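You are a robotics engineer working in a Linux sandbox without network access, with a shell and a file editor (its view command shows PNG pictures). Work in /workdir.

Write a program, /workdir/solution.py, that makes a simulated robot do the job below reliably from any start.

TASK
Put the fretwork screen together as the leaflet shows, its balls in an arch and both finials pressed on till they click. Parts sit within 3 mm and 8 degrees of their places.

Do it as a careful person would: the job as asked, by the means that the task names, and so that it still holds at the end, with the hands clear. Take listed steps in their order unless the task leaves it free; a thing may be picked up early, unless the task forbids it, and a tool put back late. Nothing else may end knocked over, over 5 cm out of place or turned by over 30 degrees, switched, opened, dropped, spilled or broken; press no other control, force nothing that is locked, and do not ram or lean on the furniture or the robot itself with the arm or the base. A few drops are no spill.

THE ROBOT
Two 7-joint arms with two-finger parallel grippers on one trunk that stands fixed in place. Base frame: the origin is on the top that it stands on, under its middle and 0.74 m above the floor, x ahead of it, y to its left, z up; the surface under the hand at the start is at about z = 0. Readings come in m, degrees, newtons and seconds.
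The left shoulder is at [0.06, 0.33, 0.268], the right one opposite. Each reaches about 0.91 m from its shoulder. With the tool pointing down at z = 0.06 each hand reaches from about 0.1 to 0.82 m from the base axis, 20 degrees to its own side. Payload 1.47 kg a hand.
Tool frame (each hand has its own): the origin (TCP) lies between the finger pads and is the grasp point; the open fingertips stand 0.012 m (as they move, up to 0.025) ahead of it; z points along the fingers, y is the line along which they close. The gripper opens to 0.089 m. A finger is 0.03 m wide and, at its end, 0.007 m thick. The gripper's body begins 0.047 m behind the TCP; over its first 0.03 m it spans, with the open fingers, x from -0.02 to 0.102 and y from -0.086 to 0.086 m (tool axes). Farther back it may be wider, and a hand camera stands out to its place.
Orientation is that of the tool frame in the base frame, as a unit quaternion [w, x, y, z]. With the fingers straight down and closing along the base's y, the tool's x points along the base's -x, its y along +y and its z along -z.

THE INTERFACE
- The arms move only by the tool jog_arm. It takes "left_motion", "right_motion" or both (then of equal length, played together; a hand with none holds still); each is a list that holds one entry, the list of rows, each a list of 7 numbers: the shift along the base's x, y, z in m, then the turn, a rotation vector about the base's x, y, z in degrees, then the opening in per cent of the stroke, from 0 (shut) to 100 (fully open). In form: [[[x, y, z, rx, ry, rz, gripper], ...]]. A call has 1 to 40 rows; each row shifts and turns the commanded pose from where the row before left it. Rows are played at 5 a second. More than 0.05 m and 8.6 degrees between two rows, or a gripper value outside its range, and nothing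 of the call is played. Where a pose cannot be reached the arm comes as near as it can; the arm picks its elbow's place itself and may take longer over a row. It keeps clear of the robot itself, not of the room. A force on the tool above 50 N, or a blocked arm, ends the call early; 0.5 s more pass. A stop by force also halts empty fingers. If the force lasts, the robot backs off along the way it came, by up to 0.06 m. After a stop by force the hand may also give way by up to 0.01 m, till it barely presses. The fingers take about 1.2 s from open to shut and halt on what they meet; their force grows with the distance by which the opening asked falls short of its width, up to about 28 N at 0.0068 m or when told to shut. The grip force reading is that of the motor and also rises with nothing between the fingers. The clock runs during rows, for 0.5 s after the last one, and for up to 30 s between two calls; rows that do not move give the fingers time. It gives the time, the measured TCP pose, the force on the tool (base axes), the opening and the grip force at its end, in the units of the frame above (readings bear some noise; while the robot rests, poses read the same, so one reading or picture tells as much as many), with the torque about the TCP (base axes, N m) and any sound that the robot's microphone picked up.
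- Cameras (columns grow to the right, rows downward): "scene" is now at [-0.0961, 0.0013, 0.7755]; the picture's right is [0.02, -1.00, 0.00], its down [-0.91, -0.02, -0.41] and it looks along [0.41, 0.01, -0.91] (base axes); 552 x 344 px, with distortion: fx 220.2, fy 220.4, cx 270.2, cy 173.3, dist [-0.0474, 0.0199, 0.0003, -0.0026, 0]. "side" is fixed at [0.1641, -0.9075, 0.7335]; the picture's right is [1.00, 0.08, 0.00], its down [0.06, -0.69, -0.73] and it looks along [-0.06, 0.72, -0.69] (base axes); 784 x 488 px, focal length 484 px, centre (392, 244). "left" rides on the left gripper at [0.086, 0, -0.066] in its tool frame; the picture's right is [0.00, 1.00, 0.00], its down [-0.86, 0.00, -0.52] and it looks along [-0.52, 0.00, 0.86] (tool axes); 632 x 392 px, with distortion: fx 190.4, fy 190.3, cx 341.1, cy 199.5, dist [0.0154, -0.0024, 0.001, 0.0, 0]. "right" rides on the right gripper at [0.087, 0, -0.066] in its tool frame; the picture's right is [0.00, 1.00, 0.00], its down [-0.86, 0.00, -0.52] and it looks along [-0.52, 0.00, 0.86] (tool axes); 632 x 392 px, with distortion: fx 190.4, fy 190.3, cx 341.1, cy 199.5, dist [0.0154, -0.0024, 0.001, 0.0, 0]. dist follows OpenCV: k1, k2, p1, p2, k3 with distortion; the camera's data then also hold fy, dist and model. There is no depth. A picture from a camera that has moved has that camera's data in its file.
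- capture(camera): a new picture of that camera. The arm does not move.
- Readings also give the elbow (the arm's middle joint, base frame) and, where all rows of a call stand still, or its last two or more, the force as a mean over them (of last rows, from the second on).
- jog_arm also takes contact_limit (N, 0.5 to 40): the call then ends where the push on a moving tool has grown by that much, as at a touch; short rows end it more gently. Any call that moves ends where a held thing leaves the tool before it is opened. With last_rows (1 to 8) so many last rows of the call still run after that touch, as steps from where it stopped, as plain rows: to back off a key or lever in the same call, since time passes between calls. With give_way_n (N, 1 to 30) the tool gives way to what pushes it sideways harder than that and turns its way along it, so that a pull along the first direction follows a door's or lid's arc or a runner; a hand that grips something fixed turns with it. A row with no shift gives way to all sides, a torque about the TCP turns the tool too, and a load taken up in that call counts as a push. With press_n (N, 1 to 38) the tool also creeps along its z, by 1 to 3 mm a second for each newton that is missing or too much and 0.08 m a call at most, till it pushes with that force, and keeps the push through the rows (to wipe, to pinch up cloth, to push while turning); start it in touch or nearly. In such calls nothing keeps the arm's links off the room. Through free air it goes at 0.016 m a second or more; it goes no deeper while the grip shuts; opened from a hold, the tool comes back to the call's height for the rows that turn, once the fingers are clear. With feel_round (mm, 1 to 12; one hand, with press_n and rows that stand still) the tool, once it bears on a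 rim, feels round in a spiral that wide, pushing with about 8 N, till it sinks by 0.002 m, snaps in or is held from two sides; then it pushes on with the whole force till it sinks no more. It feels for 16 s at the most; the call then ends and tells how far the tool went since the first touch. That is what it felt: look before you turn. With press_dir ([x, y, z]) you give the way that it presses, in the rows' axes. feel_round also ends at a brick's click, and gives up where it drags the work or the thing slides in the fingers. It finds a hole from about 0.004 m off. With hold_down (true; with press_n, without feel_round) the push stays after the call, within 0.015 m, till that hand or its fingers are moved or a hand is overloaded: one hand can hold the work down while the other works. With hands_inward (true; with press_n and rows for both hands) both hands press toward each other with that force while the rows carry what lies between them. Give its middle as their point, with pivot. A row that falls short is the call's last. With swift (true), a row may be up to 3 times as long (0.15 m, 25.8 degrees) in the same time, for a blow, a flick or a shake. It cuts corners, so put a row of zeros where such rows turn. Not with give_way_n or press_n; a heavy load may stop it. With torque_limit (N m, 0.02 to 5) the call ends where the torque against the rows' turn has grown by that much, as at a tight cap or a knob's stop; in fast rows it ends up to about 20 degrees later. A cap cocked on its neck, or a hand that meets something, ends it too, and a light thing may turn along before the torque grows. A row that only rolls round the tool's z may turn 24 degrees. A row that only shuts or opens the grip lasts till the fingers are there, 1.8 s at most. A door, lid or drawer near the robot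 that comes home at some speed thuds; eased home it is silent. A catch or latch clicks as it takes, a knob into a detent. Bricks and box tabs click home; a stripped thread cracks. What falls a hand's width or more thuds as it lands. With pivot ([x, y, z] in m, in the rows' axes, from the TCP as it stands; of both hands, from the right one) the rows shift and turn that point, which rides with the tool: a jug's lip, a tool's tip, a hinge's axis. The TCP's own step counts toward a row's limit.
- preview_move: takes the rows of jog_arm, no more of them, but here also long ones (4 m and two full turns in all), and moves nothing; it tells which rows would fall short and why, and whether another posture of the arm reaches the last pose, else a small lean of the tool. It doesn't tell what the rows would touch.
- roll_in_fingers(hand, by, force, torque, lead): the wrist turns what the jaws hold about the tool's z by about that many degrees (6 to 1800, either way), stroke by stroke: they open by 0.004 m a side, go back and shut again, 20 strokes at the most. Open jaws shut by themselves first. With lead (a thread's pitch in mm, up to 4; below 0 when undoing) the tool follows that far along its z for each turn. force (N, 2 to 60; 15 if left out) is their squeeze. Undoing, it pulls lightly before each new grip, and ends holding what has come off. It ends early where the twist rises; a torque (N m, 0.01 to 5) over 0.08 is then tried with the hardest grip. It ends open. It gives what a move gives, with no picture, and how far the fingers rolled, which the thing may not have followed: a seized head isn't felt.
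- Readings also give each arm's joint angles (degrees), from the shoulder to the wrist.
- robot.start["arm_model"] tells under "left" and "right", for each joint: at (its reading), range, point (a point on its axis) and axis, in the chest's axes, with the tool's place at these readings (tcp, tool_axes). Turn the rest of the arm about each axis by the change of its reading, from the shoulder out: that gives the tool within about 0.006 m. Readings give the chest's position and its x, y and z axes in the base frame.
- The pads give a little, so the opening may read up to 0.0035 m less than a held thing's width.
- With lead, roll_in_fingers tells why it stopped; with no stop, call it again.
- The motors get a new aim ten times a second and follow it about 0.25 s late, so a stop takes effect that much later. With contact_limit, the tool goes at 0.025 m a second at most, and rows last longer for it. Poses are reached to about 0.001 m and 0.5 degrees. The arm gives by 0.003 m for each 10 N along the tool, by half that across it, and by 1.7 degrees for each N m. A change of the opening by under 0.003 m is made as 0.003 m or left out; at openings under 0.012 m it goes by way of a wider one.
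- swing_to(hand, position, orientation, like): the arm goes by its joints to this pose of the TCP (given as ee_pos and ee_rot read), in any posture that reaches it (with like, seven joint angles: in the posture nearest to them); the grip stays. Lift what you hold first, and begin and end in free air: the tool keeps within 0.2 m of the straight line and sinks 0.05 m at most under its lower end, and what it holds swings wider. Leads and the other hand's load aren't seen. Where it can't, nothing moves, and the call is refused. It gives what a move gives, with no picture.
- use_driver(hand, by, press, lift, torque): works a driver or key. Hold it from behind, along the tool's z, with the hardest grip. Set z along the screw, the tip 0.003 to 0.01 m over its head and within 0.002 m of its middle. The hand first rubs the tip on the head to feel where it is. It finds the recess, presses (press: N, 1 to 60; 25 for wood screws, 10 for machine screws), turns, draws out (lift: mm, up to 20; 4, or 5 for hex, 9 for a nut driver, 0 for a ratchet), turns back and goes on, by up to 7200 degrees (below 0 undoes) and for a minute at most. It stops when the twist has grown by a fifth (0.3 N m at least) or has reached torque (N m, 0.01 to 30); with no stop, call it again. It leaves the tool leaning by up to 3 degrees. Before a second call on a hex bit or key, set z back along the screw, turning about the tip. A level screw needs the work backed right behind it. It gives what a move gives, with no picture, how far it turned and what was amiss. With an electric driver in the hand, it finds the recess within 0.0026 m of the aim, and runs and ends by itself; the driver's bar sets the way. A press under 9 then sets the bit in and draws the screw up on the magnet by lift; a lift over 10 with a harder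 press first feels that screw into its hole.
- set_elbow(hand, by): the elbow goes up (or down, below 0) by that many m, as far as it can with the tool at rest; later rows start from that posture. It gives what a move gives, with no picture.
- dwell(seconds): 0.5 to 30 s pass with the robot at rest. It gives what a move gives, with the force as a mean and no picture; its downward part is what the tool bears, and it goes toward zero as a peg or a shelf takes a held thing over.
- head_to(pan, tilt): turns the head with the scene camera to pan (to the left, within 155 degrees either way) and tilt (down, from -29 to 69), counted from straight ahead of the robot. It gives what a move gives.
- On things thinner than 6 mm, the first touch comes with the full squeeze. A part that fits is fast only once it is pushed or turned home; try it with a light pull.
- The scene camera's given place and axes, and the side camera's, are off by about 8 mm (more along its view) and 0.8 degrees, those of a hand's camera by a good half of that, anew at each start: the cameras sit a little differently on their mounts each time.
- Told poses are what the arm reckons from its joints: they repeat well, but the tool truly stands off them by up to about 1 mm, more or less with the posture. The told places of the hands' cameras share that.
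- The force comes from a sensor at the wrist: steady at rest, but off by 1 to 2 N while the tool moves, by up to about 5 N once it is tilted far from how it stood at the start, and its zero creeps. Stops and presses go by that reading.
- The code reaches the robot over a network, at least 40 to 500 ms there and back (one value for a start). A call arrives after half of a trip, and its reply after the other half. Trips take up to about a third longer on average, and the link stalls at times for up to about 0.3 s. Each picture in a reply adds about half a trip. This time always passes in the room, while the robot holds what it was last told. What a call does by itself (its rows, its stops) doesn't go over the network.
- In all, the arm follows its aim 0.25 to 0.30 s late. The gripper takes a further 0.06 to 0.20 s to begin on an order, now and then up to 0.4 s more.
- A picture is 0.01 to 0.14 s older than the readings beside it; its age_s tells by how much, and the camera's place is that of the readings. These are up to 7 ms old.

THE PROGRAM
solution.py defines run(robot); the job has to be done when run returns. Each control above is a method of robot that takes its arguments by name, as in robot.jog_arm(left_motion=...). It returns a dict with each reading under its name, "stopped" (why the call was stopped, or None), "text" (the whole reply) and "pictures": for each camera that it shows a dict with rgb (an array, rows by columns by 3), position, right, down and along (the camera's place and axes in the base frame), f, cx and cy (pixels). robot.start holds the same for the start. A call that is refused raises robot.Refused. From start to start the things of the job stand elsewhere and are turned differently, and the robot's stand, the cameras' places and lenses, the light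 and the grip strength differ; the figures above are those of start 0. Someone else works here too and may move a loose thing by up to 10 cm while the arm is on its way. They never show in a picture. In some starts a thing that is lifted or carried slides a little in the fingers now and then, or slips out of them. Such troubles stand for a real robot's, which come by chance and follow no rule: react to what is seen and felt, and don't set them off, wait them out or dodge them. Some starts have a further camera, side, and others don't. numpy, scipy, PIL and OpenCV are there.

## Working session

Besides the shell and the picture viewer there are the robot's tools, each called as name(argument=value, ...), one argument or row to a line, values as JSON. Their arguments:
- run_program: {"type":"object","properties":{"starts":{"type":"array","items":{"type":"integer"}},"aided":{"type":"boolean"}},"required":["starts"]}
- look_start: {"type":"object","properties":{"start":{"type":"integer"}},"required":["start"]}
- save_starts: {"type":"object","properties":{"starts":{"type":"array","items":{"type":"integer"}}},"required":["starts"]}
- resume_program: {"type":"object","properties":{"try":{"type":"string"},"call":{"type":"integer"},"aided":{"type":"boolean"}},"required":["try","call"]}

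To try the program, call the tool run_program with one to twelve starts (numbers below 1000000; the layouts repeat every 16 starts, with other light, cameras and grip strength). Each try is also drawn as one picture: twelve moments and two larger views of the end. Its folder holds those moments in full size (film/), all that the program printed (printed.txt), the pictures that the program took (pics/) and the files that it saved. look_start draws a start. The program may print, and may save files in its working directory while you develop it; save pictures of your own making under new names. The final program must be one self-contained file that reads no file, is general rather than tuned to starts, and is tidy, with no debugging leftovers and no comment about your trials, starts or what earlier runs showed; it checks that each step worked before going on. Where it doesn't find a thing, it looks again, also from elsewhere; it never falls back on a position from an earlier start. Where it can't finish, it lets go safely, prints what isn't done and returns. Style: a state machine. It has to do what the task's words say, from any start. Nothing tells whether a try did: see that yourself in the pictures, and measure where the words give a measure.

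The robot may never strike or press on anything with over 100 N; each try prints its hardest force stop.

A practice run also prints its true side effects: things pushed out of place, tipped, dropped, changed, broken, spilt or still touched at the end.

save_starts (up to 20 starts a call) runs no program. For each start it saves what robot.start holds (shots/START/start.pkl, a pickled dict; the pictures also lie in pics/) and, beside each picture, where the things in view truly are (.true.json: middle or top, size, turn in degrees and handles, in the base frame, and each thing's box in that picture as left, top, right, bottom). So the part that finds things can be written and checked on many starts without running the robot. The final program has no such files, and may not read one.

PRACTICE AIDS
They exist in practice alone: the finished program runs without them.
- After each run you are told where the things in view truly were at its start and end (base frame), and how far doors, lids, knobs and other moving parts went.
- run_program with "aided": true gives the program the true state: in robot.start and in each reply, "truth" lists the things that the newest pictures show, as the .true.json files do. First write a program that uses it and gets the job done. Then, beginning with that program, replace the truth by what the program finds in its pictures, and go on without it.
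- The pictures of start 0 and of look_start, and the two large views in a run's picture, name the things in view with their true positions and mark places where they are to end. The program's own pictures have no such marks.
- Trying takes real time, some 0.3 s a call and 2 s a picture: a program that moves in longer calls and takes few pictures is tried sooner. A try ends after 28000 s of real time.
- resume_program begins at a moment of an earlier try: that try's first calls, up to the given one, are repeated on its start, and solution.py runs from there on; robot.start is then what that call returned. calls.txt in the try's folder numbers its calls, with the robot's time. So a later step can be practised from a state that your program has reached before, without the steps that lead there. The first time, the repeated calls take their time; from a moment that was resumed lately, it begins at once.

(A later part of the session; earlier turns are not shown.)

```bash
cd /workdir; cat src/80_job.py; cat src/20_shapes.py
```

```text
# ----------------------------------------------------------------------------- the job

class Job:
    """The state machine: each state is a method that returns the next one."""
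    PATIENCE = 15       # setbacks and detours in a row that end the job
    SWEEPS = ((0.36, 40), (0.12, -40), (0.5, -70), (0.0, 70))

    def __init__(self, robot):
        self.bench = Bench()
        self.body = Body(robot, self.bench)
        self.hand = self.body.hands[0]
        self.part = self.plan = None    # the part in work and the plan to take it
        self.seat = None                # its seat; none if it is only to be moved aside
        self.spots = []                 # places to look at for missing parts
        self.searched = []              # and those that have been looked at
        self.sweeps = list(self.SWEEPS)
        self.setbacks = 0
        self.refusals = 0               # setbacks with the part that is now in the hand

    def run(self):
        state = self.orient
        while state:
            print(f'== {state.__name__} {self.seat and (self.seat.kind, float(self.seat.place[0, 3]))} clock {self.body.readings["clock"]} cpu {time.process_time():.0f} call {len(self.body.robot.log) - sum(entry[0] == "note" for entry in self.body.robot.log) - 1}')  # DEV
            try:
                state = state()
            except (Setback, self.body.robot.Refused) as setback:
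                print(f'Setback: {setback}')
                self.setbacks += 1
                state = self.recover
            if state and self.setbacks > self.PATIENCE:
                state = self.finish

    def use(self, hand):
        hand.other.rest()
        self.hand = hand
        return hand

    def hands_for(self, point):
        """Both hands, the one on the point's side first."""
        return sorted(self.body.hands, key=lambda hand: abs(hand.arm.shoulder[1] - point[1]))

    def looks(self, hand, viewpoints):
        """Pictures from those of some viewpoints that the hand gets to."""
        views = []
        self.use(hand).grip(STROKE)
        for viewpoint in viewpoints:
            try:
                views.append(hand.look_at(*viewpoint))
            except Setback as setback:
                print(f'A view is left out: {setback}')
        return views

    # --- getting to know the table

    def note_edges(self, views, margin):
        """Note the walls, with as much of a margin as leaves the arms where they are."""
        spheres = np.vstack([hand.spheres() for hand in self.body.hands])
        self.bench.edges = [(edge, wall, min(margin, -(apply(inverse(edge), spheres[:, :3])[:, 0] + spheres[:, 3]).max() - 0.01))
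                            for edge, wall in table_edges(views)]

    def orient(self):
        """Fold the arms out of the way and find the walls, the leaflet and the jig with the head."""
        body, bench = self.body, self.bench
        views = {camera: body.view(camera, body.robot.start['pictures'][camera]) for camera in ('scene', 'left', 'right')}
        self.note_edges([view for camera, view in views.items() if body.whites[camera][0][1] > 300], 0.025)
        for hand in body.hands:
            hand.move(shifted(hand.T, Z * max(0.33 - hand.T[2, 3], 0.01)))
        for hand in sorted(body.hands, key=lambda hand: -hand.T[1, 3] * hand.arm.mirror):
            hand.rest()
        body.call('head_to', pan=0, tilt=66)
        overview = body.view('scene')
        self.note_edges([overview], 0.025)
        bench.put('leaflet', leaflet_pose([overview]))
        strips = lattice((-0.1, 0.1, 0.01), (-0.03, 0.031, 0.06), 0.01)
        rails = [T for _, T in plank_poses([overview], 'red', SHAPES['top rail'].high, 2)]
        bench.put('bottom rail', max(rails, key=lambda T: colour_map([overview], 'pale', apply(T, strips)).mean()))
        return self.survey

    def calibrate(self, hand):
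        """Look at the bottom rail from four sides; that gives its pose and the true place of the hand's camera."""
        shape, side = SHAPES['bottom rail'], -hand.arm.mirror
        top = self.bench.rail.T[:3, 3] + shape.high * Z
        views = self.looks(hand, [(top + X * 0.03, 0.3, -90 * side, 10), (top, 0.31, 180, 25),
                                  (top, 0.31, 90 * side, 25), (top + X * 0.04, 0.3, 0, -10)])
        for guess in 0.008 * np.vstack([np.zeros(3), np.eye(3), -np.eye(3)]):
            correction = pose(guess)
            T = plank_poses(remounted(views, correction), 'red', shape.high, 1, near=top, radius=0.032)[0][1]
            for reach in (0.02, 0.01, 0.004):
                fit = Fit(shape, T, remounted(views, correction), (8, 8, 0.3, 0.1, 0.1, 3), reach, mount=(5, 5, 5, 0.6, 0.6, 0.6))
                T, correction = fit.T, correction @ fit.mount
            print(f'   calibrated {hand.side} q{fit.quality:.2f} {T[:3, 3].round(4)} {yaw_of(T):.2f}')  # DEV
            if len(views) > 2 and fit.quality > 0.7:
                break
        else:
            raise Setback('the bottom rail is not clearly seen')
        hand.rail, hand.correction = T @ flat_pose(0, 0, 0, 180 * (T[1, 0] < 0)), correction
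        self.body.robot.note('correction', hand.side, hand.correction)  # DEV
        self.bench.put('bottom rail', hand.rail)
        self.bench.put('jig', hand.rail)
        return remounted(views, correction)

    def sweep(self, hand, x, twist, inner):
        """Pictures of the table on one hand's side."""
        side = -hand.arm.mirror
        end = self.bench.edges[1 if side > 0 else 2][0][1, 3]
        stations = np.linspace(self.bench.rail.T[1, 3] + side * inner, end - side * 0.14, 3)
        return self.looks(hand, [(np.array([x, y, 0.02]), 0.34, side * yaw + twist, 8) for y, yaw in zip(stations, (130, 180, -150))])

    def survey(self):
        """Find everything on the table."""
        bench, views = self.bench, []
        for hand in self.body.hands[::-1]:
            views += self.calibrate(hand) + self.sweep(hand, 0.25, 0, 0.2)
        places = upright_places(views, bench.ground(), 7, bench.screens())
        if len(places):
            middle = np.median(places, 0) * [1, 1, 0] + 0.085 * Z
            views += self.looks(self.hands_for(middle)[0], [(middle, 0.29, yaw, 35) for yaw in (130, 175, -145)])
        self.note_edges(views, 0)
        bench.put('leaflet', leaflet_pose(views, bench.of_kind('leaflet')[0].T[:2, 3], (0.045, 0.04), 0.003))
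        self.spots = bench.review(views)
        bench.surveyed = True
        self.body.robot.note('surveyed')  # DEV
        return self.choose

    def search(self):
        """Look for missing parts: round the places where they may be, then all over the table."""
        bench = self.bench
        if self.spots:
            spot = self.spots.pop(0) * [1, 1, 0] + 0.03 * Z
            views = self.looks(self.hands_for(spot)[0], [(spot, 0.25, yaw, 35) for yaw in (70, 180, -70)])
            self.searched.append(spot)
            spots = bench.review(views, spot, 0.25)
            self.note_spots(spots if len(self.searched) < 6 else [])
        else:
            x, twist = self.sweeps.pop(0)
            hands = [self.hand, self.hand.other]
            self.note_spots(bench.review([view for hand in hands for view in self.sweep(hand, x, twist, 0.08)]))
        if not bench.wanted(*PART_KINDS):
            self.spots = []
        return self.choose

    def note_spots(self, spots):
        for spot in spots:
            if all(np.linalg.norm((spot - other)[:2]) > 0.03 for other in self.searched + self.spots):
                self.spots.append(spot)

    def lose(self, part, spot):
        """Forget where a part is, and set about finding it."""
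        if part in self.bench.things:
            self.bench.things.remove(part)
        if part.seat:
            part.seat.part = None
        self.part, self.spots, self.searched, self.sweeps = None, [spot], [], list(self.SWEEPS)

    # --- building

    def goal_at(self, hand, seat):
        poses = [hand.rail @ seat.place @ flat_pose(0, 0, 0, yaw) for yaw in range(0, 360, PINCHES[seat.kind].spin)]
        return Goal(poses, seat.entry, *((seat.entry - 0.028, False) if seat.kind == 'ball' else (0.009, True)))

    def assign(self, part, seat):
        """Find a hand that can take a part, and bring it to the seat if there is one."""
        for tight, hand in itertools.product((False, True), self.hands_for(part.middle)):
            self.plan = plan(hand, part, seat and self.goal_at(hand, seat), tight=tight)
            if self.plan:
                self.part, self.seat, self.refusals = part, seat, 0
                return self.use(hand)
        return None

    def stays_in_reach(self, part):
        """Whether a part can be left where it is till its turn comes."""
        if self.bench.is_behind_screen(part) and self.setbacks < self.PATIENCE / 2:
            return False
        return any(plan(hand, part, extra=self.bench.finished_screen()) for hand in self.hands_for(part.middle))

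    def choose(self):
        """Pick the next seat in the leaflet's order and a part for it.

        Parts that the growing screen would put out of reach are moved aside first."""
        bench, self.part = self.bench, None
        self.body.robot.note('bench', [(t.kind, t.T, t.seat and bench.seats.index(t.seat)) for t in bench.things], bench.edges)  # DEV
        if bench.wanted(*PART_KINDS) and (self.spots or self.sweeps):
            return self.search
        for part in bench.loose('top rail', *SMALL_PARTS):
            part.stays_in_reach = part.stays_in_reach or self.stays_in_reach(part)
        cramped = [part for part in bench.loose('top rail', *SMALL_PARTS) if not part.stays_in_reach]
        if cramped:
            return self.make_room(cramped)
        empty = [seat for seat in bench.seats if seat.part is None]
        empty = [seat for seat in empty if seat.step == empty[0].step]
        parts = sorted(bench.loose(*{seat.kind for seat in empty}),
                       key=lambda part: (part.tilt < 20, np.linalg.norm(part.middle - bench.rail.middle)))
        if not parts:
            return self.finish
        for part in parts:
            seat = max((seat for seat in empty if seat.kind == part.kind),
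                       key=lambda seat: (seat.place[2, 3], np.linalg.norm(apply(bench.rail.T, seat.place[:3, 3]) - part.middle)))
            if self.assign(part, seat):
                return self.fetch
        return self.make_room(parts)

    def make_room(self, parts):
        """Go on by moving one of some parts aside, or else what lies beside it."""
        if any(self.assign(part, None) for part in parts + self.bench.neighbours(parts[0])):
            return self.fetch
        self.part = parts[self.setbacks % len(parts)]
        return self.free

    def free(self):
        """Push a part that leaves no room for the fingers out into the open."""
        part = self.part
        for hand in self.hands_for(part.middle) * (not part.stands_in_hole):
            ways = followable(hand, ways_to_shove(hand, part), hand.work_space(0), 9)[0]
            if ways:
                shove(self.use(hand), part, ways)
                self.setbacks += 1
                self.lose(part, part.middle)
                return self.choose
        for hand in self.body.hands:
            hand.failures = []
        raise Setback(f'there is no room to grip the {part.kind}')

    def fetch(self):
        take(self.hand, self.part, self.plan.ways, self.plan.bend)
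        return self.place if self.seat else self.put_aside

    def locate(self, view):
        """The pose that the part is to have, as this close view shows its seat."""
        hand, seat, view = self.hand, self.seat, view.rigid()
        held = hand.part.shape.solids(view.tool @ hand.hold)
        rail = Fit(SHAPES['bottom rail'], hand.rail, [view], (1.5, 1.5, 0.7, 0.2, 0.2, 0.4), 0.004,
                   self.bench.screens([self.bench.rail]) + held)
        print(f'   rail q{rail.quality:.2f} n{rail.seen} moved {1000 * (rail.T - hand.rail)[:3, 3].round(4)} turned {turn_between(hand.rail, rail.T).round(2)}')  # DEV
        self.body.robot.note('fit', 'rail', 'bottom rail', rail.T)  # DEV
        return (rail.T if rail.quality > 0.4 else hand.rail) @ seat.place

    def place(self):
        snaps = self.body.snaps
        set_down(self.hand, self.goal_at(self.hand, self.seat), self.locate)
        self.seat.part, self.part.seat = self.part, self.seat
        self.seat.home = self.seat.kind != 'finial' or self.body.snaps > snaps
        return self.check

    def sits(self, seat, views):
        """Whether the views show the seat's part within a few millimetres of its place."""
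        part = seat.part
        part.T = spun(self.hand.rail @ seat.place, part.T, part.kind)
        fit = Fit(part.shape, part.T, [view.rigid() for view in views], (1.5, 1.5, 2, 1, 1, 1), 0.004, self.bench.screens([part]))
        print(f'   check {part.kind} q{fit.quality:.2f} n{fit.seen} off {1000 * (apply(fit.T, part.shape.middle) - part.middle).round(4)}')  # DEV
        self.body.robot.note('fit', 'check', part.kind, fit.T)  # DEV
        return fit.quality > 0.4 and np.linalg.norm(apply(fit.T, part.shape.middle) - part.middle) < 0.005

    def check(self):
        """See that the part sits in its seat; a doubtful picture is followed by others from both sides."""
        seat, hand = self.seat, self.hand
        sides = [(self.part.middle, 0.2, yaw, 50) for yaw in (180, 150, 0, -150)]
        if not self.sits(seat, [hand.look()]) and not any(self.sits(seat, self.looks(hand, [side])) for side in sides):
            self.lose(self.part, self.part.middle)
            raise Setback(f'the {seat.kind} is not in its seat')
        if not seat.home:
            return self.press
        self.setbacks = 0
        return self.choose

    def press(self):
        press_home(self.hand, self.part)
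        self.seat.home = True
        return self.check

    def put_aside(self):
        """Set the held part down in the open, or else where it came from, to be taken anew."""
        hand, part, self.seat = self.hand, self.part, None
        space = hand.work_space(hand.pinch.width)
        goal = Goal([part.T], TENON * part.stands_in_hole, 0.009, part.stands_in_hole)
        for T in () if part.stands_in_hole else self.bench.free_places(part):
            middle = apply(T, part.shape.middle) * [1, 1, 0]
            spins = range(0, 360, 180 if part.kind in (*UPRIGHTS, 'top rail') else 30)
            option = Goal([flat_pose(*middle, yaw) @ shifted(T, -middle) for yaw in spins], 0, 0.009, False)
            if followable(hand, ways_to_set(hand, part, hand.hold, hand.pinch, option), space, 3)[0] and self.stays_in_reach(Thing(part.kind, T)):
                goal = option
                break
        print('   aside', part.kind, part.T[:3, 3].round(3), '->', goal.poses[0][:3, 3].round(3))  # DEV
        set_down(hand, goal)
        self.setbacks += 1
        self.lose(part, part.middle)
        return self.choose

    # --- trouble and the end

    def recover(self):
        """Draw back from a setback and take up the job where that has left it."""
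        hand, part = self.hand, self.part
        if hand.attempt is not None:
            hand.failures.append(hand.attempt)
            hand.attempt = None
        if hand.part:
            hand.play([np.zeros(6)] * 4)
            if not has_hold(hand):
                hand.part = None
                self.lose(part, apply(hand.T @ hand.hold, part.shape.middle))
        elif part and not part.seat:
            self.lose(part, part.middle)
        if hand.way_out:
            hand.draw_back()
        elif self.setbacks > 1:
            hand.back_off()
        if not self.bench.surveyed:
            return self.orient
        if hand.part:
            self.refusals += 1
            return self.place if self.seat and self.refusals < 3 else self.put_aside
        return self.check if self.part else self.choose

    def finish(self):
        """Let go safely, take the hands away and tell what is not done."""
        for hand in (self.hand, self.hand.other):
            try:
                hand.draw_back()
                if hand.part:
                    hand.jog(shifted(hand.T, -Z * hand.T[2, 3]), pace=0.005, contact_limit=3)
                    hand.way_out, hand.part = (backed(hand.T, STANDOFF), hand.gap + LET_GO), None
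                    hand.draw_back()
                hand.rest()
            except (Setback, self.body.robot.Refused) as setback:
                print(f'Setback: {setback}')
        undone = [f'{seat.kind} {"pressed home" if seat.part else "set in"}' for seat in self.bench.seats if not (seat.part and seat.home)]
        print(f'Not done: {", ".join(undone)}.' if undone else 'The screen is together.')


def run(robot):
    Job(robot).run()


# ----------------------------------------------------------------------------- what things look like

SMOOTH, SHARP, HOLE = range(3)


def ring(count):
    return heading(np.arange(count) * 360 / count)


def edge_rows(points, first, second, kind):
    """Edge samples: a point, the normals of the two faces that meet there, the kind of edge."""
    points, first, second = np.broadcast_arrays(points, first, second)
    return np.concatenate([points, first, second, np.full(points.shape[:-1] + (1,), kind)], -1).reshape(-1, 10)


class Turned:
    """A round piece; its profile is a list of (radius, height) in mm, from the foot up."""

    def __init__(self, profile, spacing=0.003):
        self.profile = np.array(profile, float) / 1000
        corners = np.vstack([[0, self.profile[0, 1]], self.profile, [0, self.profile[-1, 1]]])
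        normals = unit(np.diff(corners, axis=0)) @ [[0, -1], [1, 0]]
        spokes, before, after = (heading(np.arange(36) * 10.0 + offset) for offset in (0, -5, 5))
        rows = []
        for a, b, (out, up) in zip(corners[1:], corners[2:-1], normals[1:]):
            n = max(1, round(np.linalg.norm(b - a) / spacing))
            rows += [edge_rows(r * spokes + z * Z, out * before + up * Z, out * after + up * Z, SMOOTH)
                     for r, z in a + np.outer((np.arange(n) + 0.5) / n, b - a) if out > 0.05]
        for (r, z), a, b in zip(self.profile, normals, normals[1:]):
            if a[0] * b[1] - a[1] * b[0] > 0.01:
                spokes = ring(round(9 * r / spacing))
                rows.append(edge_rows(r * spokes + z * Z, a[0] * spokes + a[1] * Z, b[0] * spokes + b[1] * Z,
                                      SHARP if a @ b < 0.6 else SMOOTH))
        self.edges = np.vstack(rows)

    def depth(self, points):
        r, z = self.profile.T
        side = np.interp(points[..., 2], z + 1e-9 * np.arange(len(z)), r) - np.hypot(points[..., 0], points[..., 1])
        return np.minimum(side, np.minimum(points[..., 2] - z[0], z[-1] - points[..., 2]))


class Squared:
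    """A box on the shape's axis, in mm; the edges round its foot may be left out."""

    def __init__(self, length, width, low, high, spacing=0.004, foot=True):
        self.half, self.centre = np.array([length, width, high - low]) / 2000, Z * (low + high) / 2000
        rows = []
        for (a, b, along), s, t in itertools.product(((X, Y, Z), (X, Z, Y), (Y, Z, X)), (-1, 1), (-1, 1)):
            if foot or t * b[2] >= 0:
                n = max(2, round(2 * self.half @ along / spacing))
                places = s * a + t * b + np.outer((2 * np.arange(n) + 1) / n - 1, along)
                rows.append(edge_rows(self.centre + places * self.half, s * a, t * b, SHARP))
        self.edges = np.vstack(rows)

    def depth(self, points):
        return (self.half - np.abs(points - self.centre)).min(-1)


def round_hole(x, height, radius, face=1):
    """The rim, in mm, of a hole in an upper (1) or lower (-1) face."""
    spokes = ring(20)
    return edge_rows(([x, 0, height] + radius * spokes) / 1000, face * Z, -spokes, HOLE)


def square_hole(x, height, width):
    return np.vstack([edge_rows(([x, 0, height] + width * (out / 2 + np.outer(np.linspace(-0.38, 0.38, 6), np.cross(Z, out)))) / 1000,
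                                Z, -out, HOLE) for out in ring(4)])


class Shape:
    """A thing's edges and bulk in its own frame, whose origin is the middle of its foot."""

    def __init__(self, colour, pieces, holes=(), boxes=None):
        self.colour, self.pieces = colour, pieces
        edges = np.vstack([piece.edges for piece in pieces])
        buried = self.depth(edges[:, :3] + 0.0007 * unit(edges[:, 3:6] + edges[:, 6:9])) > 1e-4
        self.edges = np.vstack([edges[~buried], *holes])
        self.low, self.high = edges[:, :3].min(0), edges[:, :3].max(0)
        self.middle, self.length = (self.low + self.high) / 2, (self.high - self.low).max()
        self.boxes = boxes or [(pose(self.middle), self.high - self.low, 0)]

    def depth(self, points):
        return np.max([piece.depth(points) for piece in self.pieces], 0)

    def centred(self, middle, axis, across=X):
        """The pose with this middle and axis."""
        return axis_pose(middle - unit(axis) * self.middle[2], axis, across)

    def solids(self, T, margin=0.0):
        return [Solid(T @ place, size, radius + margin) for place, size, radius in self.boxes]

    def spheres(self):
        """Spheres that cover the thing, for carrying it clear of others."""
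        spheres = []
        for place, size, radius in self.boxes:
            cell = max(min(size), radius)
            counts = np.maximum(np.ceil(np.array(size) / cell - 0.01), 1) + (np.array(size) > 0) * (radius > 0)
            spans = np.array(size) / 2 - (0 if radius else cell / 2)
            spheres += [(*apply(place, centre), radius or 0.75 * cell)
                        for centre in itertools.product(*(np.linspace(-s, s, int(n)) for s, n in zip(spans, counts)))]
        return np.array(spheres)

    def outline(self, eye):
        """Edge points seen from eye, their outward normals across the line of sight, their kinds.

        Of the kinds, SMOOTH now stands for the silhouette and SHARP for creases within it."""
        points, first, second, kinds = self.edges[:, :3], self.edges[:, 3:6], self.edges[:, 6:9], self.edges[:, 9]
        sight = unit(eye - points)
        a, b = (first * sight).sum(1), (second * sight).sum(1)
        crease = (kinds == SHARP) & (a > 0.15) & (b > 0.15)
        seen = np.flatnonzero(np.where(kinds == HOLE, a > 0.25, crease | (a * b < 0)))
        steps = np.array([0.002, 0.004, 0.007, 0.011, 0.016, 0.024, 0.036, 0.055, 0.08])
        behind = self.depth(points[seen] + steps[:, None, None] * sight[seen]).max(0) > 3e-4
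        seen = seen[~behind | (kinds[seen] == HOLE)]
        first, second, kinds = first[seen], second[seen], kinds[seen]
        normals = unit(np.cross(np.cross(first, second), sight[seen]))
        outward = np.where(kinds[:, None] == HOLE, -second, first + second)
        normals *= np.where((normals * outward).sum(1) < 0, -1, 1)[:, None]
        return points[seen], normals, np.where(kinds == HOLE, HOLE, np.where(crease[seen], SHARP, SMOOTH))


def stick(low, high, radius):
    """A round obstacle on a shape's axis, in mm."""
    return pose(Z * (low + high) / 2000), (0, 0, (high - low) / 1000), radius / 1000


def spindle_shape(shoulder):
    """shoulder: the height of the collar that carries the ball."""
    belly = 24 + 0.3 * (shoulder - 32)
    return Shape('red', [Turned([(4.8, 0), (6, 1.2), (6, 19), (10, 19), (10, 24), (8, 24), (9, belly), (7.6, shoulder - 8),
                                 (10, shoulder - 4.5), (10, shoulder), (6, shoulder), (6, 149), (3, 157)])],
                 boxes=[stick(26, shoulder - 6, 10.5), stick(5, 152, 6)])


TENON = 0.019
SPINDLE_HOLES = (-100, -50, 0, 50, 100)
POST_HOLES = (-155, 155)
SHOULDERS = {'low spindle': 45, 'middle spindle': 71, 'high spindle': 96}
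PEGS = [(x, 40, 12) for x in (-99, -33, 33, 99)] + [(x, -40, 12) for x in (-66, 0, 66)]
LEAFLET_SLOPE = 62
SHAPES = {
    **{name: spindle_shape(shoulder) for name, shoulder in SHOULDERS.items()},
    'post': Shape('red', [Squared(16, 16, 0, 19), Squared(28, 28, 19, 144), Turned([(6, 144), (6, 168), (3, 176)])],
                  boxes=[(pose(0.0815 * Z), (0.028, 0.028, 0.125), 0), stick(8, 12, 9), stick(144, 171, 6)]),
    'ball': Shape('pale', [Turned([(17.8 * np.cos(a), 16 + 18.15 * np.sin(a)) for a in np.linspace(-1.079, 1.079, 13)])],
                  [round_hole(0, 32, 6.8), round_hole(0, 0, 6.8, -1)], [stick(16, 16, 17.5)]),
    'finial': Shape('pale', [Turned([(12.2, 0), (13, 15), (12.4, 17), (12.5, 23), (11.1, 29), (8.1, 35), (2.5, 40)])],
                    [round_hole(0, 0, 6.5, -1)], [stick(10, 27, 13.5)]),
    'bottom rail': Shape('red', [Squared(360, 36, 0, 26, 0.008, foot=False)],
                         [round_hole(x, 24.5, 6.4) for x in SPINDLE_HOLES] + [square_hole(x, 25, 16.7) for x in POST_HOLES]),
    'top rail': Shape('red', [Squared(360, 36, 0, 18, 0.008)], [round_hole(x, 16, 6.5) for x in SPINDLE_HOLES + POST_HOLES]),
    'jig': Shape('pale', [Squared(270, 78, 0, 12, 0.02)],
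                 boxes=[(pose(0.006 * Z), size, 0) for size in ((0.27, 0.078, 0.012), (0.4, 0.036, 0.012))]),
    'peg': Shape('pale', [Turned([(4, 0), (4, 10)], 0.002)], boxes=[stick(0, 7, 4)]),
    'block': Shape('pale', [Squared(240, 150, 0, 26, 0.01)]),
    'board': Shape('pale', [Squared(260, 140, 0, 12, 0.01)]),
    'leaflet': Shape('plain', [Squared(420, 297, -1, 0, 0.02, foot=False)], boxes=[(pose(-0.06 * Z), (0.42, 0.3, 0.12), 0)]),
}
```

```bash
cd /workdir; cat src/70_handling.py
```

```text
# ----------------------------------------------------------------------------- taking and setting down

# width: between the pads; height: of the pinch over the part's foot; insets: of the pinch from the
# fingertips, the best first; spin: the turns about its axis after which the part looks the same;
# side: how far from the middle of the pads towards their corner; roll: how far off square to the axis
Pinch = collections.namedtuple('Pinch', 'width height insets spin side roll', defaults=[0, 0])
PINCHES = {**dict.fromkeys(SHOULDERS, Pinch(0.012, 0.128, (0.017, 0.011, 0.005), 15)),
           'post': Pinch(0.028, 0.13, (0.018, 0.011), 90),
           'ball': Pinch(0.035, 0.016, (0.01, 0.006), 15),
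           'finial': Pinch(0.026, 0.018, (0.009, 0.006), 15),
           'top rail': Pinch(0.036, 0.009, (0.006, 0.0035), 180)}

# line: the tool's poses before, at and after the act; hold: the part's pose in the tool frame
Way = collections.namedtuple('Way', 'cost line hold pinch opening')

# ways: to take a part; bend: of the wrist till the part is let go; cost: of the best way
Plan = collections.namedtuple('Plan', 'ways bend cost')

# poses: of the part, all as good; entry: as for a seat; leeway: how far above the pose it may be let go;
# snug: whether it has to be worked in
Goal = collections.namedtuple('Goal', 'poses entry leeway snug')

STANDOFF = 0.06
TIGHT = 0.0015          # the least clearance of the fingers
LET_GO = 0.014          # how far the fingers open to let go
TOUCH = 5.0             # the force that counts as a touch
NUDGE = 14.0            # the force that leads a part along a chamfer
FIRM = 45.0             # the hardest push on a finial


def backed(T, length):
    return T @ pose(-Z * length)


def crowding(gaps):
    return 8000 * np.maximum(0.012 - gaps, 0)


def line_gaps(space, lines):
    lines = np.asarray(lines)
    return space.tool_gaps(lines.reshape(-1, 4, 4)).reshape(lines.shape[:2]).min(1)


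def rare_pinches(kind):
    """Pinches for a part that leaves no room for the usual one."""
    usual = PINCHES[kind]
    if kind in SHOULDERS:
        shoulder = SHOULDERS[kind] / 1000
        return ([Pinch(0.012, height, (0.003,) if side else (0.006, 0.004, 0.0025), 15, side)
                 for height in np.arange(0.146, shoulder + 0.016, -0.018) for side in (0, -0.01, 0.01)]
                + [Pinch(0.019, height, (0.007, 0.004), 15) for height in np.arange(0.033, shoulder, 0.02)])
    if kind == 'post':
        return [Pinch(0.028, height, (0.011, 0.006), 90, side) for height in (0.13, 0.1, 0.07, 0.04) for side in (0, -0.008, 0.008)]
    if kind == 'ball':
        return [usual._replace(roll=roll) for roll in (0, -20, 20, -40, 40, 90)]
    if kind == 'finial':
        return [pinch._replace(side=side) for side in (0, -0.008, 0.008)
                for pinch in [usual] + [Pinch(0.04, 0.02, (0.008, 0.006), 180, 0, roll) for roll in (-90, 90)]]
    return [usual, Pinch(0.036, 0.0155, (0.005, 0.002), 180)]


@functools.cache
def holds(pinch):
    """All ways to make a pinch: the tool's poses in the part's frame."""
    return np.array([pose(Z * pinch.height, turn(Z * spin) @ turn(X * pinch.roll) @ tool_axes(0, lean))
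                     @ pose((pinch.side, 0, inset - finger_reach(pinch.width)))
                     for lean in range(-150, 151, 15) for spin in np.arange(0, 360, pinch.spin) for inset in pinch.insets])


def frames(part):
    """The poses that stand for the part as it lies; a ball's bore has two ends."""
    if PINCHES[part.kind].spin > 15:
        return [part.T]
    axes = [part.T[:3, 2]] + [-part.T[:3, 2]] * (part.kind == 'ball')
    return [part.shape.centred(part.middle, axis, X if abs(axis[2]) > 0.97 else Z) for axis in axes]


def awkwardness(hand, part, T, hold):
    """What speaks against a grip, given as the tool's pose and the part's in the tool frame.

    A small part is best seen along its bore, and a long one best held from its top with its foot in sight."""
    eye, cost = hand.mount[:3, 3], 1.5 * angle(T[:3, 2], -Z) + hand.grudge(T)
    if part.kind in SMALL_PARTS:
        return cost + 150 * np.linalg.norm(np.cross(unit(apply(hold, part.shape.middle) - eye), hold[:3, 2]))
    return cost + angle(hold[:3, 2], -Z) + 5 * max(angle(hold[:3, 3] - eye, hand.mount[:3, 2]) - 35, 0) * (part.kind in UPRIGHTS)


def ways_to_take(hand, part, pinch, spares, extra=()):
    """The grips with a pinch that the gripper has room for, with its fingers wider by one of the spares."""
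    tools = holds(pinch)
    grips = np.concatenate([frame @ tools for frame in frames(part)])
    chosen = np.flatnonzero(grips[:, 2, 2] < -0.45)
    if len(chosen):
        chosen = chosen[hand.work_space(pinch.width + spares[-1], [part] * bool(pinch.roll), extra).tool_gaps(grips[chosen]) > TIGHT]
    if not len(chosen):
        return []
    lift = TENON + 0.016 if part.kind in UPRIGHTS else 0.03
    lines_in = [[backed(T, back) for back in np.linspace(0, STANDOFF, 5)] for T in grips[chosen]]
    lifts = line_gaps(hand.work_space(pinch.width, [part], extra), [[shifted(T, Z * up) for up in (lift / 2, lift)] for T in grips[chosen]])
    ways, done = [], np.zeros(len(chosen), bool)
    for squeeze, spare in enumerate(spares):
        roomy = hand.work_space(pinch.width + spare, [part] + hand.bench.of_kind('board'), extra)
        roomy.solids = roomy.solids[1:]
        costs = 50 * squeeze + crowding(line_gaps(roomy, lines_in))
        fits = ~done & (np.minimum(lifts, line_gaps(hand.work_space(pinch.width + spare, (), extra), lines_in)) > TIGHT)
        done |= fits & (costs < 50)
        for i in np.flatnonzero(fits):
            T, hold, rank = lines_in[i][0], inverse(tools[chosen[i] % len(tools)]), chosen[i] % len(pinch.insets)
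            cost = costs[i] + awkwardness(hand, part, T, hold) + 40 * rank + 15000 * abs(pinch.side)
            ways.append(Way(cost, [lines_in[i][-1], T, shifted(T, Z * lift)], hold, pinch, pinch.width + spare))
    return ways


def clutter(hand, part, T, hold):
    """The share of a held part that its camera sees against things of the same colour."""
    eye = (T @ hand.mount)[:3, 3]
    points = apply(T @ hold, np.outer(np.linspace(0, 1, 8), part.shape.high * Z))
    alike = [solid for thing in hand.bench.things if thing.shape.colour == part.shape.colour and thing is not part
             for solid in thing.shape.solids(thing.T, 0.004)]
    return hidden(eye, points + 0.25 * unit(points - eye), alike).mean()


def ways_to_set(hand, part, hold, pinch, goal):
    """The ways to bring a held part down to a goal and to leave it there."""
    spaces = [hand.work_space(gap, [part]) for gap in (pinch.width, pinch.width + LET_GO)]
    hover = 0.06 if part.kind in UPRIGHTS else 0.02
    heights, ways = np.arange(0, goal.entry + hover + 0.004, 0.004), []
    for T in goal.poses:
        tools = [shifted(T @ inverse(hold), Z * height) for height in heights]
        gaps = np.min([space.tool_gaps(tools) for space in spaces], 0)
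        lowest = max(np.flatnonzero(gaps < (0.004 if goal.entry else 0)), default=-1) + 1
        if lowest < len(heights) and heights[lowest] < goal.leeway - 0.004:
            away = [backed(tools[lowest], back) for back in np.linspace(0, STANDOFF, 5)]
            if spaces[1].tool_gaps(away).min() > 0:
                cost = 1500 * heights[lowest] + crowding(gaps[min(lowest + 2, len(gaps) - 1):].min()) + hand.grudge(tools[lowest])
                cost += 250 * clutter(hand, part, tools[-1], hold) if part.kind in UPRIGHTS else 0
                ways.append(Way(cost, [tools[-1], tools[lowest], away[-1]], hold, pinch, pinch.width + LET_GO))
    return ways


def alike(a, b):
    return np.linalg.norm(turn_between(a.line[1], b.line[1])) < 20


def followable(hand, ways, space, count, surcharge=lambda way: 0):
    """Some good and unlike ways that the arm can follow, with the cost of its best and of what comes after."""
    tried, good, least = [], [], np.inf
    for way in sorted(ways, key=lambda way: way.cost):
        if len(tried) >= 40 or len(good) >= count or (len(good) >= count / 3 and way.cost > least):
            break
        if not any(alike(way, other) for other in tried) and np.isfinite(surcharge(way)):
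            tried.append(way)
            for strain, _ in space.postures_for(way.line, REST * hand.arm.signs)[:1]:
                good.append(way._replace(cost=way.cost + surcharge(way)))
                least = min(least, good[-1].cost + 0.5 * strain)
    return good, least


def plan(hand, part, goal=None, extra=(), tight=False):
    """The grips on a part that the arm can make and with which it can then reach the goal, or None.

    Grips that have failed twice are left out.  tight: whether rare pinches and a narrow opening have to do."""
    pinches, spares = (rare_pinches(part.kind), (0.022, 0.011, 0.006)) if tight else ([PINCHES[part.kind]], (0.022, 0.011))
    grips = [way for pinch in pinches if not (goal and (pinch.side or pinch.roll))
             for way in ways_to_take(hand, part, pinch, spares, extra) if hand.grudge(way.line[1]) < 2 * GRUDGE]
    for bend in (1, -1):
        space, onward = hand.work_space(pinches[0].width, [part], extra, bend), {}

        def cost_of_setting(way):
            style = tuple(way.hold[:3, 2:].round(3).flat)
            if goal and style not in onward:
                onward[style] = followable(hand, ways_to_set(hand, part, way.hold, way.pinch, goal), space, 3)[1]
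            return onward.get(style, 0)
        ways, cost = followable(hand, grips, space, 12, cost_of_setting)
        if ways:
            return Plan(ways, bend, cost)
    return None


def spun(T, now, kind):
    """Of the poses that are as good as T for a part, the one nearest to its pose now."""
    if PINCHES[kind].spin <= 15:
        return axis_pose(T[:3, 3], T[:3, 2], now[:3, 0])
    return min((T @ flat_pose(0, 0, 0, yaw) for yaw in range(0, 360, PINCHES[kind].spin)),
               key=lambda other: np.linalg.norm(turn_between(now, other)))


def sight(hand, part, views):
    """Measure a part anew just before it is gripped."""
    fit = hand.bench.fit(part, [view.rigid() for view in views], 4 if len(views) == 1 else 2)
    print(f'   sight {part.kind} q{fit.quality:.2f} n{fit.seen} moved {1000 * (apply(fit.T, part.shape.middle) - part.middle).round(4)} turned {turn_between(part.T, fit.T).round(1)}')  # DEV
    hand.body.robot.note('fit', 'sight', part.kind, fit.T)  # DEV
    if fit.quality < 0.4:
        raise Setback(f'the {part.kind} is no longer where it was')
    if part.kind == 'top rail' and len(views) == 1:     # its holes look alike, so go by its ends too
        ends = plank_poses(views, 'red', part.shape.high, 1, hand.bench.screens([part]), part.middle, 0.11)[0][1]
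        print('   ends', (ends - fit.T)[:2, 3].round(3))  # DEV
        if distance(ends, fit.T) > 0.03:
            raise Setback('the top rail is no longer where it was')
    middle = apply(fit.T, part.shape.middle)
    if part.kind == 'ball' and angle(true_bore(views, middle, fit.T[:3, 2]), fit.T[:3, 2]) > 1:
        raise Setback('the ball does not lie as it seemed to')
    part.T = fit.T
    if part.kind in SMALL_PARTS and part.tilt < 12:
        part.T = part.shape.centred(middle, Z * np.sign(part.T[2, 2]), part.T[:3, 0])


def has_hold(hand):
    return -0.0045 < hand.gap - hand.pinch.width < 0.003


def off_the_table(T, gap):
    """A pose of the tool, raised as far as its fingertips need."""
    spheres = moved_spheres(T, gripper_spheres(gap))
    return shifted(T, Z * max(0.001 - (spheres[:, 2] - spheres[:, 3]).min(), 0))


def take(hand, part, ways, bend):
    """Grip a part and lift it."""
    hand.grip(ways[0].opening)
    way = ways[hand.go([(way.cost, way.line) for way in ways], hand.work_space(ways[0].opening, [part], bend=bend))]
    print(f'   take {part.kind} {hand.side} lean {angle(way.hold[:3, 2], -Z):.0f} pinch {way.pinch[:2]} at {apply(way.hold, Z * way.pinch.height).round(3)} cost {way.cost:.0f} opening {way.opening:.3f} z {way.line[1][:3, 2].round(2)} yaw {yaw_of(way.line[1]):.0f} q {hand.posture.round()}')  # DEV
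    hand.attempt, hand.way_out, hand.pinch = way.line[1], (way.line[0], way.opening), way.pinch
    hand.grip(way.opening)
    part.T, views = way.line[1] @ way.hold, [hand.steady_look()]
    sight(hand, part, views)
    grip = off_the_table(part.T @ inverse(way.hold), way.pinch.width)
    hand.jog(backed(grip, STANDOFF - 0.008), grip, pace=0.005, settle=1, contact_limit=TOUCH)
    if distance(hand.T, grip) > 0.004:
        raise Setback(f'something is in the way of the {part.kind}')
    sight(hand, part, views + [hand.look()])
    grip = off_the_table(part.T @ inverse(way.hold), way.pinch.width)
    hand.trim(grip, 0.0008)
    if distance(hand.T, grip) > 0.003:
        raise Setback(f'the hand does not get to the {part.kind}')
    hand.grip(0)
    if not has_hold(hand):
        raise Setback(f'the fingers closed to {hand.gap:.4f} m on the {part.kind}')
    hold, height = inverse(hand.T) @ part.T, way.pinch.height
    axis, point = unit(hold[:3, 2] * [1, bool(way.pinch.roll), 1]), apply(hold, Z * height) * [1, 0, 1]
    stop = hand.jog(shifted(hand.T, way.line[2][:3, 3] - way.line[1][:3, 3]), pace=0.005, settle=2, contact_limit=NUDGE)
    hand.way_out = (backed(hand.T, 0.03), way.opening)
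    if stop or not has_hold(hand):
        raise Setback(f'the {part.kind} did not come up')
    hand.part, hand.hold, hand.way_out = part, axis_pose(point - axis * height, axis, hold[:3, 0] * [1, 0, 1]), None
    hand.bench.things.remove(part)


def measure_hold(hand, view):
    """See how the part sits in the fingers; that it has slid or tipped has to show plainly to be believed."""
    if not has_hold(hand):
        raise Setback(f'the {hand.part.kind} has left the fingers')
    part, view = hand.part, view.rigid(view.tool)
    pivot = apply(hand.hold, Z * hand.pinch.height)
    spread = (1.0, 0.7, 1.0) + {'ball': (4, 4, 4), 'finial': (3, 5, 3)}.get(part.kind, (0.4, 1.2, 0.4))
    fit = Fit(part.shape, hand.hold, [view], spread, 0.004, pivot=pivot)
    first = fit.quality  # DEV
    if part.kind in SMALL_PARTS:
        least, changes = fit.quality + 0.1, [(length * way, 0) for length in (0.004, 0.009) for way in ring(8)[:, [0, 2, 1]]]
    else:
        least = fit.quality + (0.12 if fit.quality < 0.4 else 0.25)
        changes = itertools.product(np.outer((0, 4, 8, 12, -4, -9, -15), view.tool[2, :3]) * [-0.001, 0, -0.001], (0, -6, 6, -14, 14))
    for slide, tip in changes:
        T = pose(pivot + slide, turn(Y * tip)) @ shifted(hand.hold, -pivot)
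        other = Fit(part.shape, T, [view], np.multiply(spread, (2, 1, 2, 1, 2, 1)), 0.004, pivot=pivot + slide)
        if other.quality > max(least, 0.35):
            fit, least = other, other.quality
    print(f'   hold {part.kind} q{first:.2f} {"SLID" * bool(first != fit.quality)} q{fit.quality:.2f} n{fit.seen} gap {hand.gap:.4f} moved {1000 * (apply(fit.T, Z * hand.pinch.height) - pivot).round(4)} turned {turn_between(hand.hold, fit.T).round(1)}')  # DEV
    hand.body.robot.note('fit', 'hold', part.kind, view.tool @ fit.T, view.tool @ hand.hold)  # DEV
    if fit.quality > 0.35:
        hand.hold = fit.T


def line_up(hand, goal, locate):
    """Bring the held part over its goal; returns the tool's pose with the part there, and how far above it to let go."""
    part, space = hand.part, hand.work_space(hand.pinch.width)
    for _ in range(4):
        ways = followable(hand, ways_to_set(hand, part, hand.hold, hand.pinch, goal), space, 9)[0]
        way = ways[hand.go([(way.cost, way.line) for way in ways], space)]
        hand.attempt, target = way.line[1], way.line[1] @ way.hold
        drop = target[2, 3] - goal.poses[0][2, 3]
        print(f'   set {part.kind} cost {way.cost:.0f} drop {drop:.3f} tool z {way.line[1][:3, 2].round(2)} x {way.line[1][:3, 0].round(2)} q {hand.posture.round()}')  # DEV
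        view = hand.steady_look()
        measure_hold(hand, view)
        if part.kind == 'ball' and locate:      # it may have rolled between the pads
            middle = apply(hand.hold, part.shape.middle)
            rolled = part.shape.centred(middle, true_bore([view.rigid(view.tool)], middle, hand.hold[:3, 2]), hand.hold[:3, 0])
            part.T, hand.hold = part.T @ inverse(hand.hold) @ rolled, rolled
        target = spun(locate(view), target, part.kind) if locate else shifted(target, -Z * drop)
        tool = target @ inverse(hand.hold)
        if distance(shifted(tool, Z * drop), way.line[1]) < 0.008 and np.linalg.norm(turn_between(tool, way.line[1])) < 6:
            return tool, drop
    raise Setback(f'the {part.kind} does not stay put in the fingers')


def lower(hand, height, snug):
    """Lower the tool to a height or a touch; a snug part that stops early is eased round its hole and then pushed."""
    hand.jog(shifted(hand.T, Z * (height - hand.T[2, 3])), pace=0.002, contact_limit=TOUCH)
    print(f'   touch: short {hand.T[2, 3] - height:.4f} force {hand.reading("wrist_force")}')  # DEV
    if snug and hand.T[2, 3] > height + 0.009:
        spiral = np.r_[np.linspace(0, 0.003, 24), 0][:, None] * heading(45 * np.arange(25))
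        hand.play(np.hstack([np.diff(spiral, axis=0), np.zeros((24, 3))]), press_n=6, press_dir=[0, 0, -1])
        print(f'   eased: short {hand.T[2, 3] - height:.4f} force {hand.reading("wrist_force")}')  # DEV
    if snug and height + 0.001 < hand.T[2, 3] < height + 0.019:
        hand.jog(shifted(hand.T, Z * (height - hand.T[2, 3])), pace=0.002, contact_limit=NUDGE - TOUCH)


def set_down(hand, goal, locate=None):
    """Bring the held part to a goal and leave it there; locate gives the goal's pose from a close view.

    Where the part meets a rim it is lifted and measured again, and then also tried a little to each side."""
    part = hand.part
    for ahead, aside in np.array([(0, 0), (0, 0), (2.5, 0), (-2.5, 0), (0, 2.5), (0, -2.5)]) / 1000:
        tool, drop = line_up(hand, goal, locate)
        tool, hand.way_out = shifted(tool, ahead * np.cross(tool[:3, 1], Z) + aside * tool[:3, 1]), (hand.T, None)
        above = shifted(tool, Z * (goal.entry + 0.006))
        hand.move(shifted(above, Z * 0.008), above, pace=0.008, settle=1)
        hand.trim(above)
        lower(hand, tool[2, 3] + (drop if drop > 0.001 else -0.002), goal.snug)
        print(f'   lowered: short {hand.T[2, 3] - tool[2, 3] - drop:.4f} lateral {1000 * (hand.T - tool)[:2, 3].round(4)} force {hand.reading("wrist_force")}')  # DEV
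        target = tool @ hand.hold
        measure_hold(hand, hand.steady_look())
        miss = (hand.T @ hand.hold - target)[:3, 3]
        print(f'   miss {1000 * miss.round(4)}')  # DEV
        if miss[2] < goal.leeway and (np.linalg.norm(miss[:2]) < 0.009 or not goal.entry):
            break
        print('   RIM')  # DEV
        hand.draw_back()
    else:
        raise Setback(f'the {part.kind} does not go into its place')
    opening = hand.pinch.width + LET_GO
    hand.grip(opening)
    part.T, hand.part, hand.way_out = target, None, (backed(hand.T, STANDOFF), opening)
    hand.bench.things.append(part)
    hand.draw_back()


def ways_to_shove(hand, part):
    """Strokes of the shut fingers that push a part towards the open; each way's hold is where the part ends."""
    spheres, fingers, ways = moved_spheres(part.T, part.shape.spheres()), gripper_spheres(0), []
    spaces, bounds = (hand.work_space(0), hand.work_space(0, [part])), hand.bench.solids([part])[1:] + hand.bench.brinks()
    along = part.T[:3, 0 if part.kind == 'top rail' else 2]
    for yaw, length in itertools.product(np.degrees(np.arctan2(along[1], along[0])) + np.arange(0, 360, 30), (0.02, 0.04, 0.09)):
        way = heading(yaw)
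        room = np.array([[clearance(sphere[None, None, :3] + step * way, sphere[3:], bounds)[0] for sphere in spheres]
                         for step in np.linspace(0, length, 5)])
        gain = room[-1].mean() - room[0].mean()
        if gain < 0.002 or room.min() < min(room[0].min(), 0) - 0.003:
            continue
        tilts = [0 * X] + [tilt * heading(yaw + side) for tilt in (25, 45) for side in (0, 90, 180)]
        offsets = (0, -0.05, 0.05) if part.kind in UPRIGHTS and abs(along @ way) < 0.7 else (0,)
        for tilt, spin, height, offset in itertools.product(tilts, range(0, 360, 90), (-0.005, 0.0055), offsets):
            T = backed(pose(part.middle + offset * along, turn(tilt) @ tool_axes(yaw + spin)), finger_reach(0))
            tips = moved_spheres(T, fingers)
            rise = Z * (part.middle[2] + height - (tips[:, 2] - tips[:, 3]).min())
            apart, reach = tips[:, None, :3] + rise - spheres[:, :3], tips[:, 3:] + spheres[:, 3] + 0.003
            overlap = reach ** 2 - (np.cross(apart, way) ** 2).sum(-1)
            start = shifted(T, rise - way * (apart @ way + np.sqrt(np.abs(overlap)))[overlap > 0].max(initial=0))
            line = [backed(start, STANDOFF), start, shifted(start, way * length)]
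            gap = min(space.tool_gaps(line_through(leg)).min() for space, leg in zip(spaces, (line[:2], line[1:])))
            if gap > TIGHT:
                cost = 8000 * (FAR - gain) + 600 * (length + abs(offset)) + np.linalg.norm(tilt) + 4000 * height + crowding(gap) / 2 + hand.grudge(start)
                ways.append(Way(cost, line, shifted(part.T, way * length), None, 0))
    return ways


def shove(hand, part, ways):
    """Push a part along the table with the shut fingers."""
    hand.grip(0)
    way = ways[hand.go([(way.cost, way.line) for way in ways], hand.work_space(0))]
    print(f'   shove {part.kind} {hand.side} cost {way.cost:.0f} from {part.middle.round(3)} by {(way.hold - part.T)[:3, 3].round(3)} z {way.line[1][:3, 2].round(2)}')  # DEV
    hand.attempt, hand.way_out = way.line[1], (way.line[0], None)
    if hand.jog(way.line[1], pace=0.005, settle=1, contact_limit=TOUCH):
        raise Setback(f'something is in the way beside the {part.kind}')
    hand.jog(way.line[2], pace=0.003, settle=1, contact_limit=NUDGE)
    part.T, hand.way_out = way.hold, (backed(hand.T, STANDOFF), None)
    hand.draw_back()


def press_home(hand, finial):
    """Press a finial down with the tips of the shut fingers till it clicks."""
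    hand.grip(0)
    reach, snaps = finger_reach(0), hand.body.snaps
    touches = [pose(apply(finial.T, finial.shape.high * Z) + Z * reach, tool_axes(yaw)) for yaw in range(0, 360, 30)]
    space = hand.work_space(0, [finial])
    lines = [[backed(T, 0.04), backed(T, -0.008)] for T in touches]
    choices = [(crowding(gap) + hand.grudge(line[1]), line) for line, gap in zip(lines, line_gaps(space, lines)) if gap > TIGHT]
    above, hand.attempt = choices[hand.go(choices, space)][1]
    fit = Fit(finial.shape, finial.T, [hand.steady_look().rigid()], (1.5, 1.5, 2, 2, 2, 1), 0.004, pivot=finial.T[:3, 3])
    print(f'   press: q{fit.quality:.2f} moved {1000 * (fit.T - finial.T)[:3, 3].round(4)}')  # DEV
    hand.body.robot.note('fit', 'press', 'finial', fit.T)  # DEV
    touch = pose(apply(fit.T if fit.quality > 0.4 else finial.T, finial.shape.high * Z) + Z * reach, above[:3, :3])
    hand.way_out = (above, None)
    hand.move(backed(touch, 0.01), pace=0.008, settle=1)
    hand.trim(backed(touch, 0.01))
    hand.jog(backed(touch, -0.005), pace=0.0015, contact_limit=TOUCH)
    rest = hand.reading('wrist_force')[2]
    for _ in range(30):
        print(f'   pressing {hand.T[2, 3] - reach:.4f}', hand.reading('wrist_force'))  # DEV
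        if (hand.body.snaps > snaps or hand.reading('wrist_force')[2] - rest > FIRM or hand.T[2, 3] < touch[2, 3] - 0.007
                or hand.play([-0.002 * np.r_[Z, 0, 0, 0]])):
            break
    hand.draw_back()
    if hand.body.snaps == snaps:
        raise Setback('the finial has not clicked')
```

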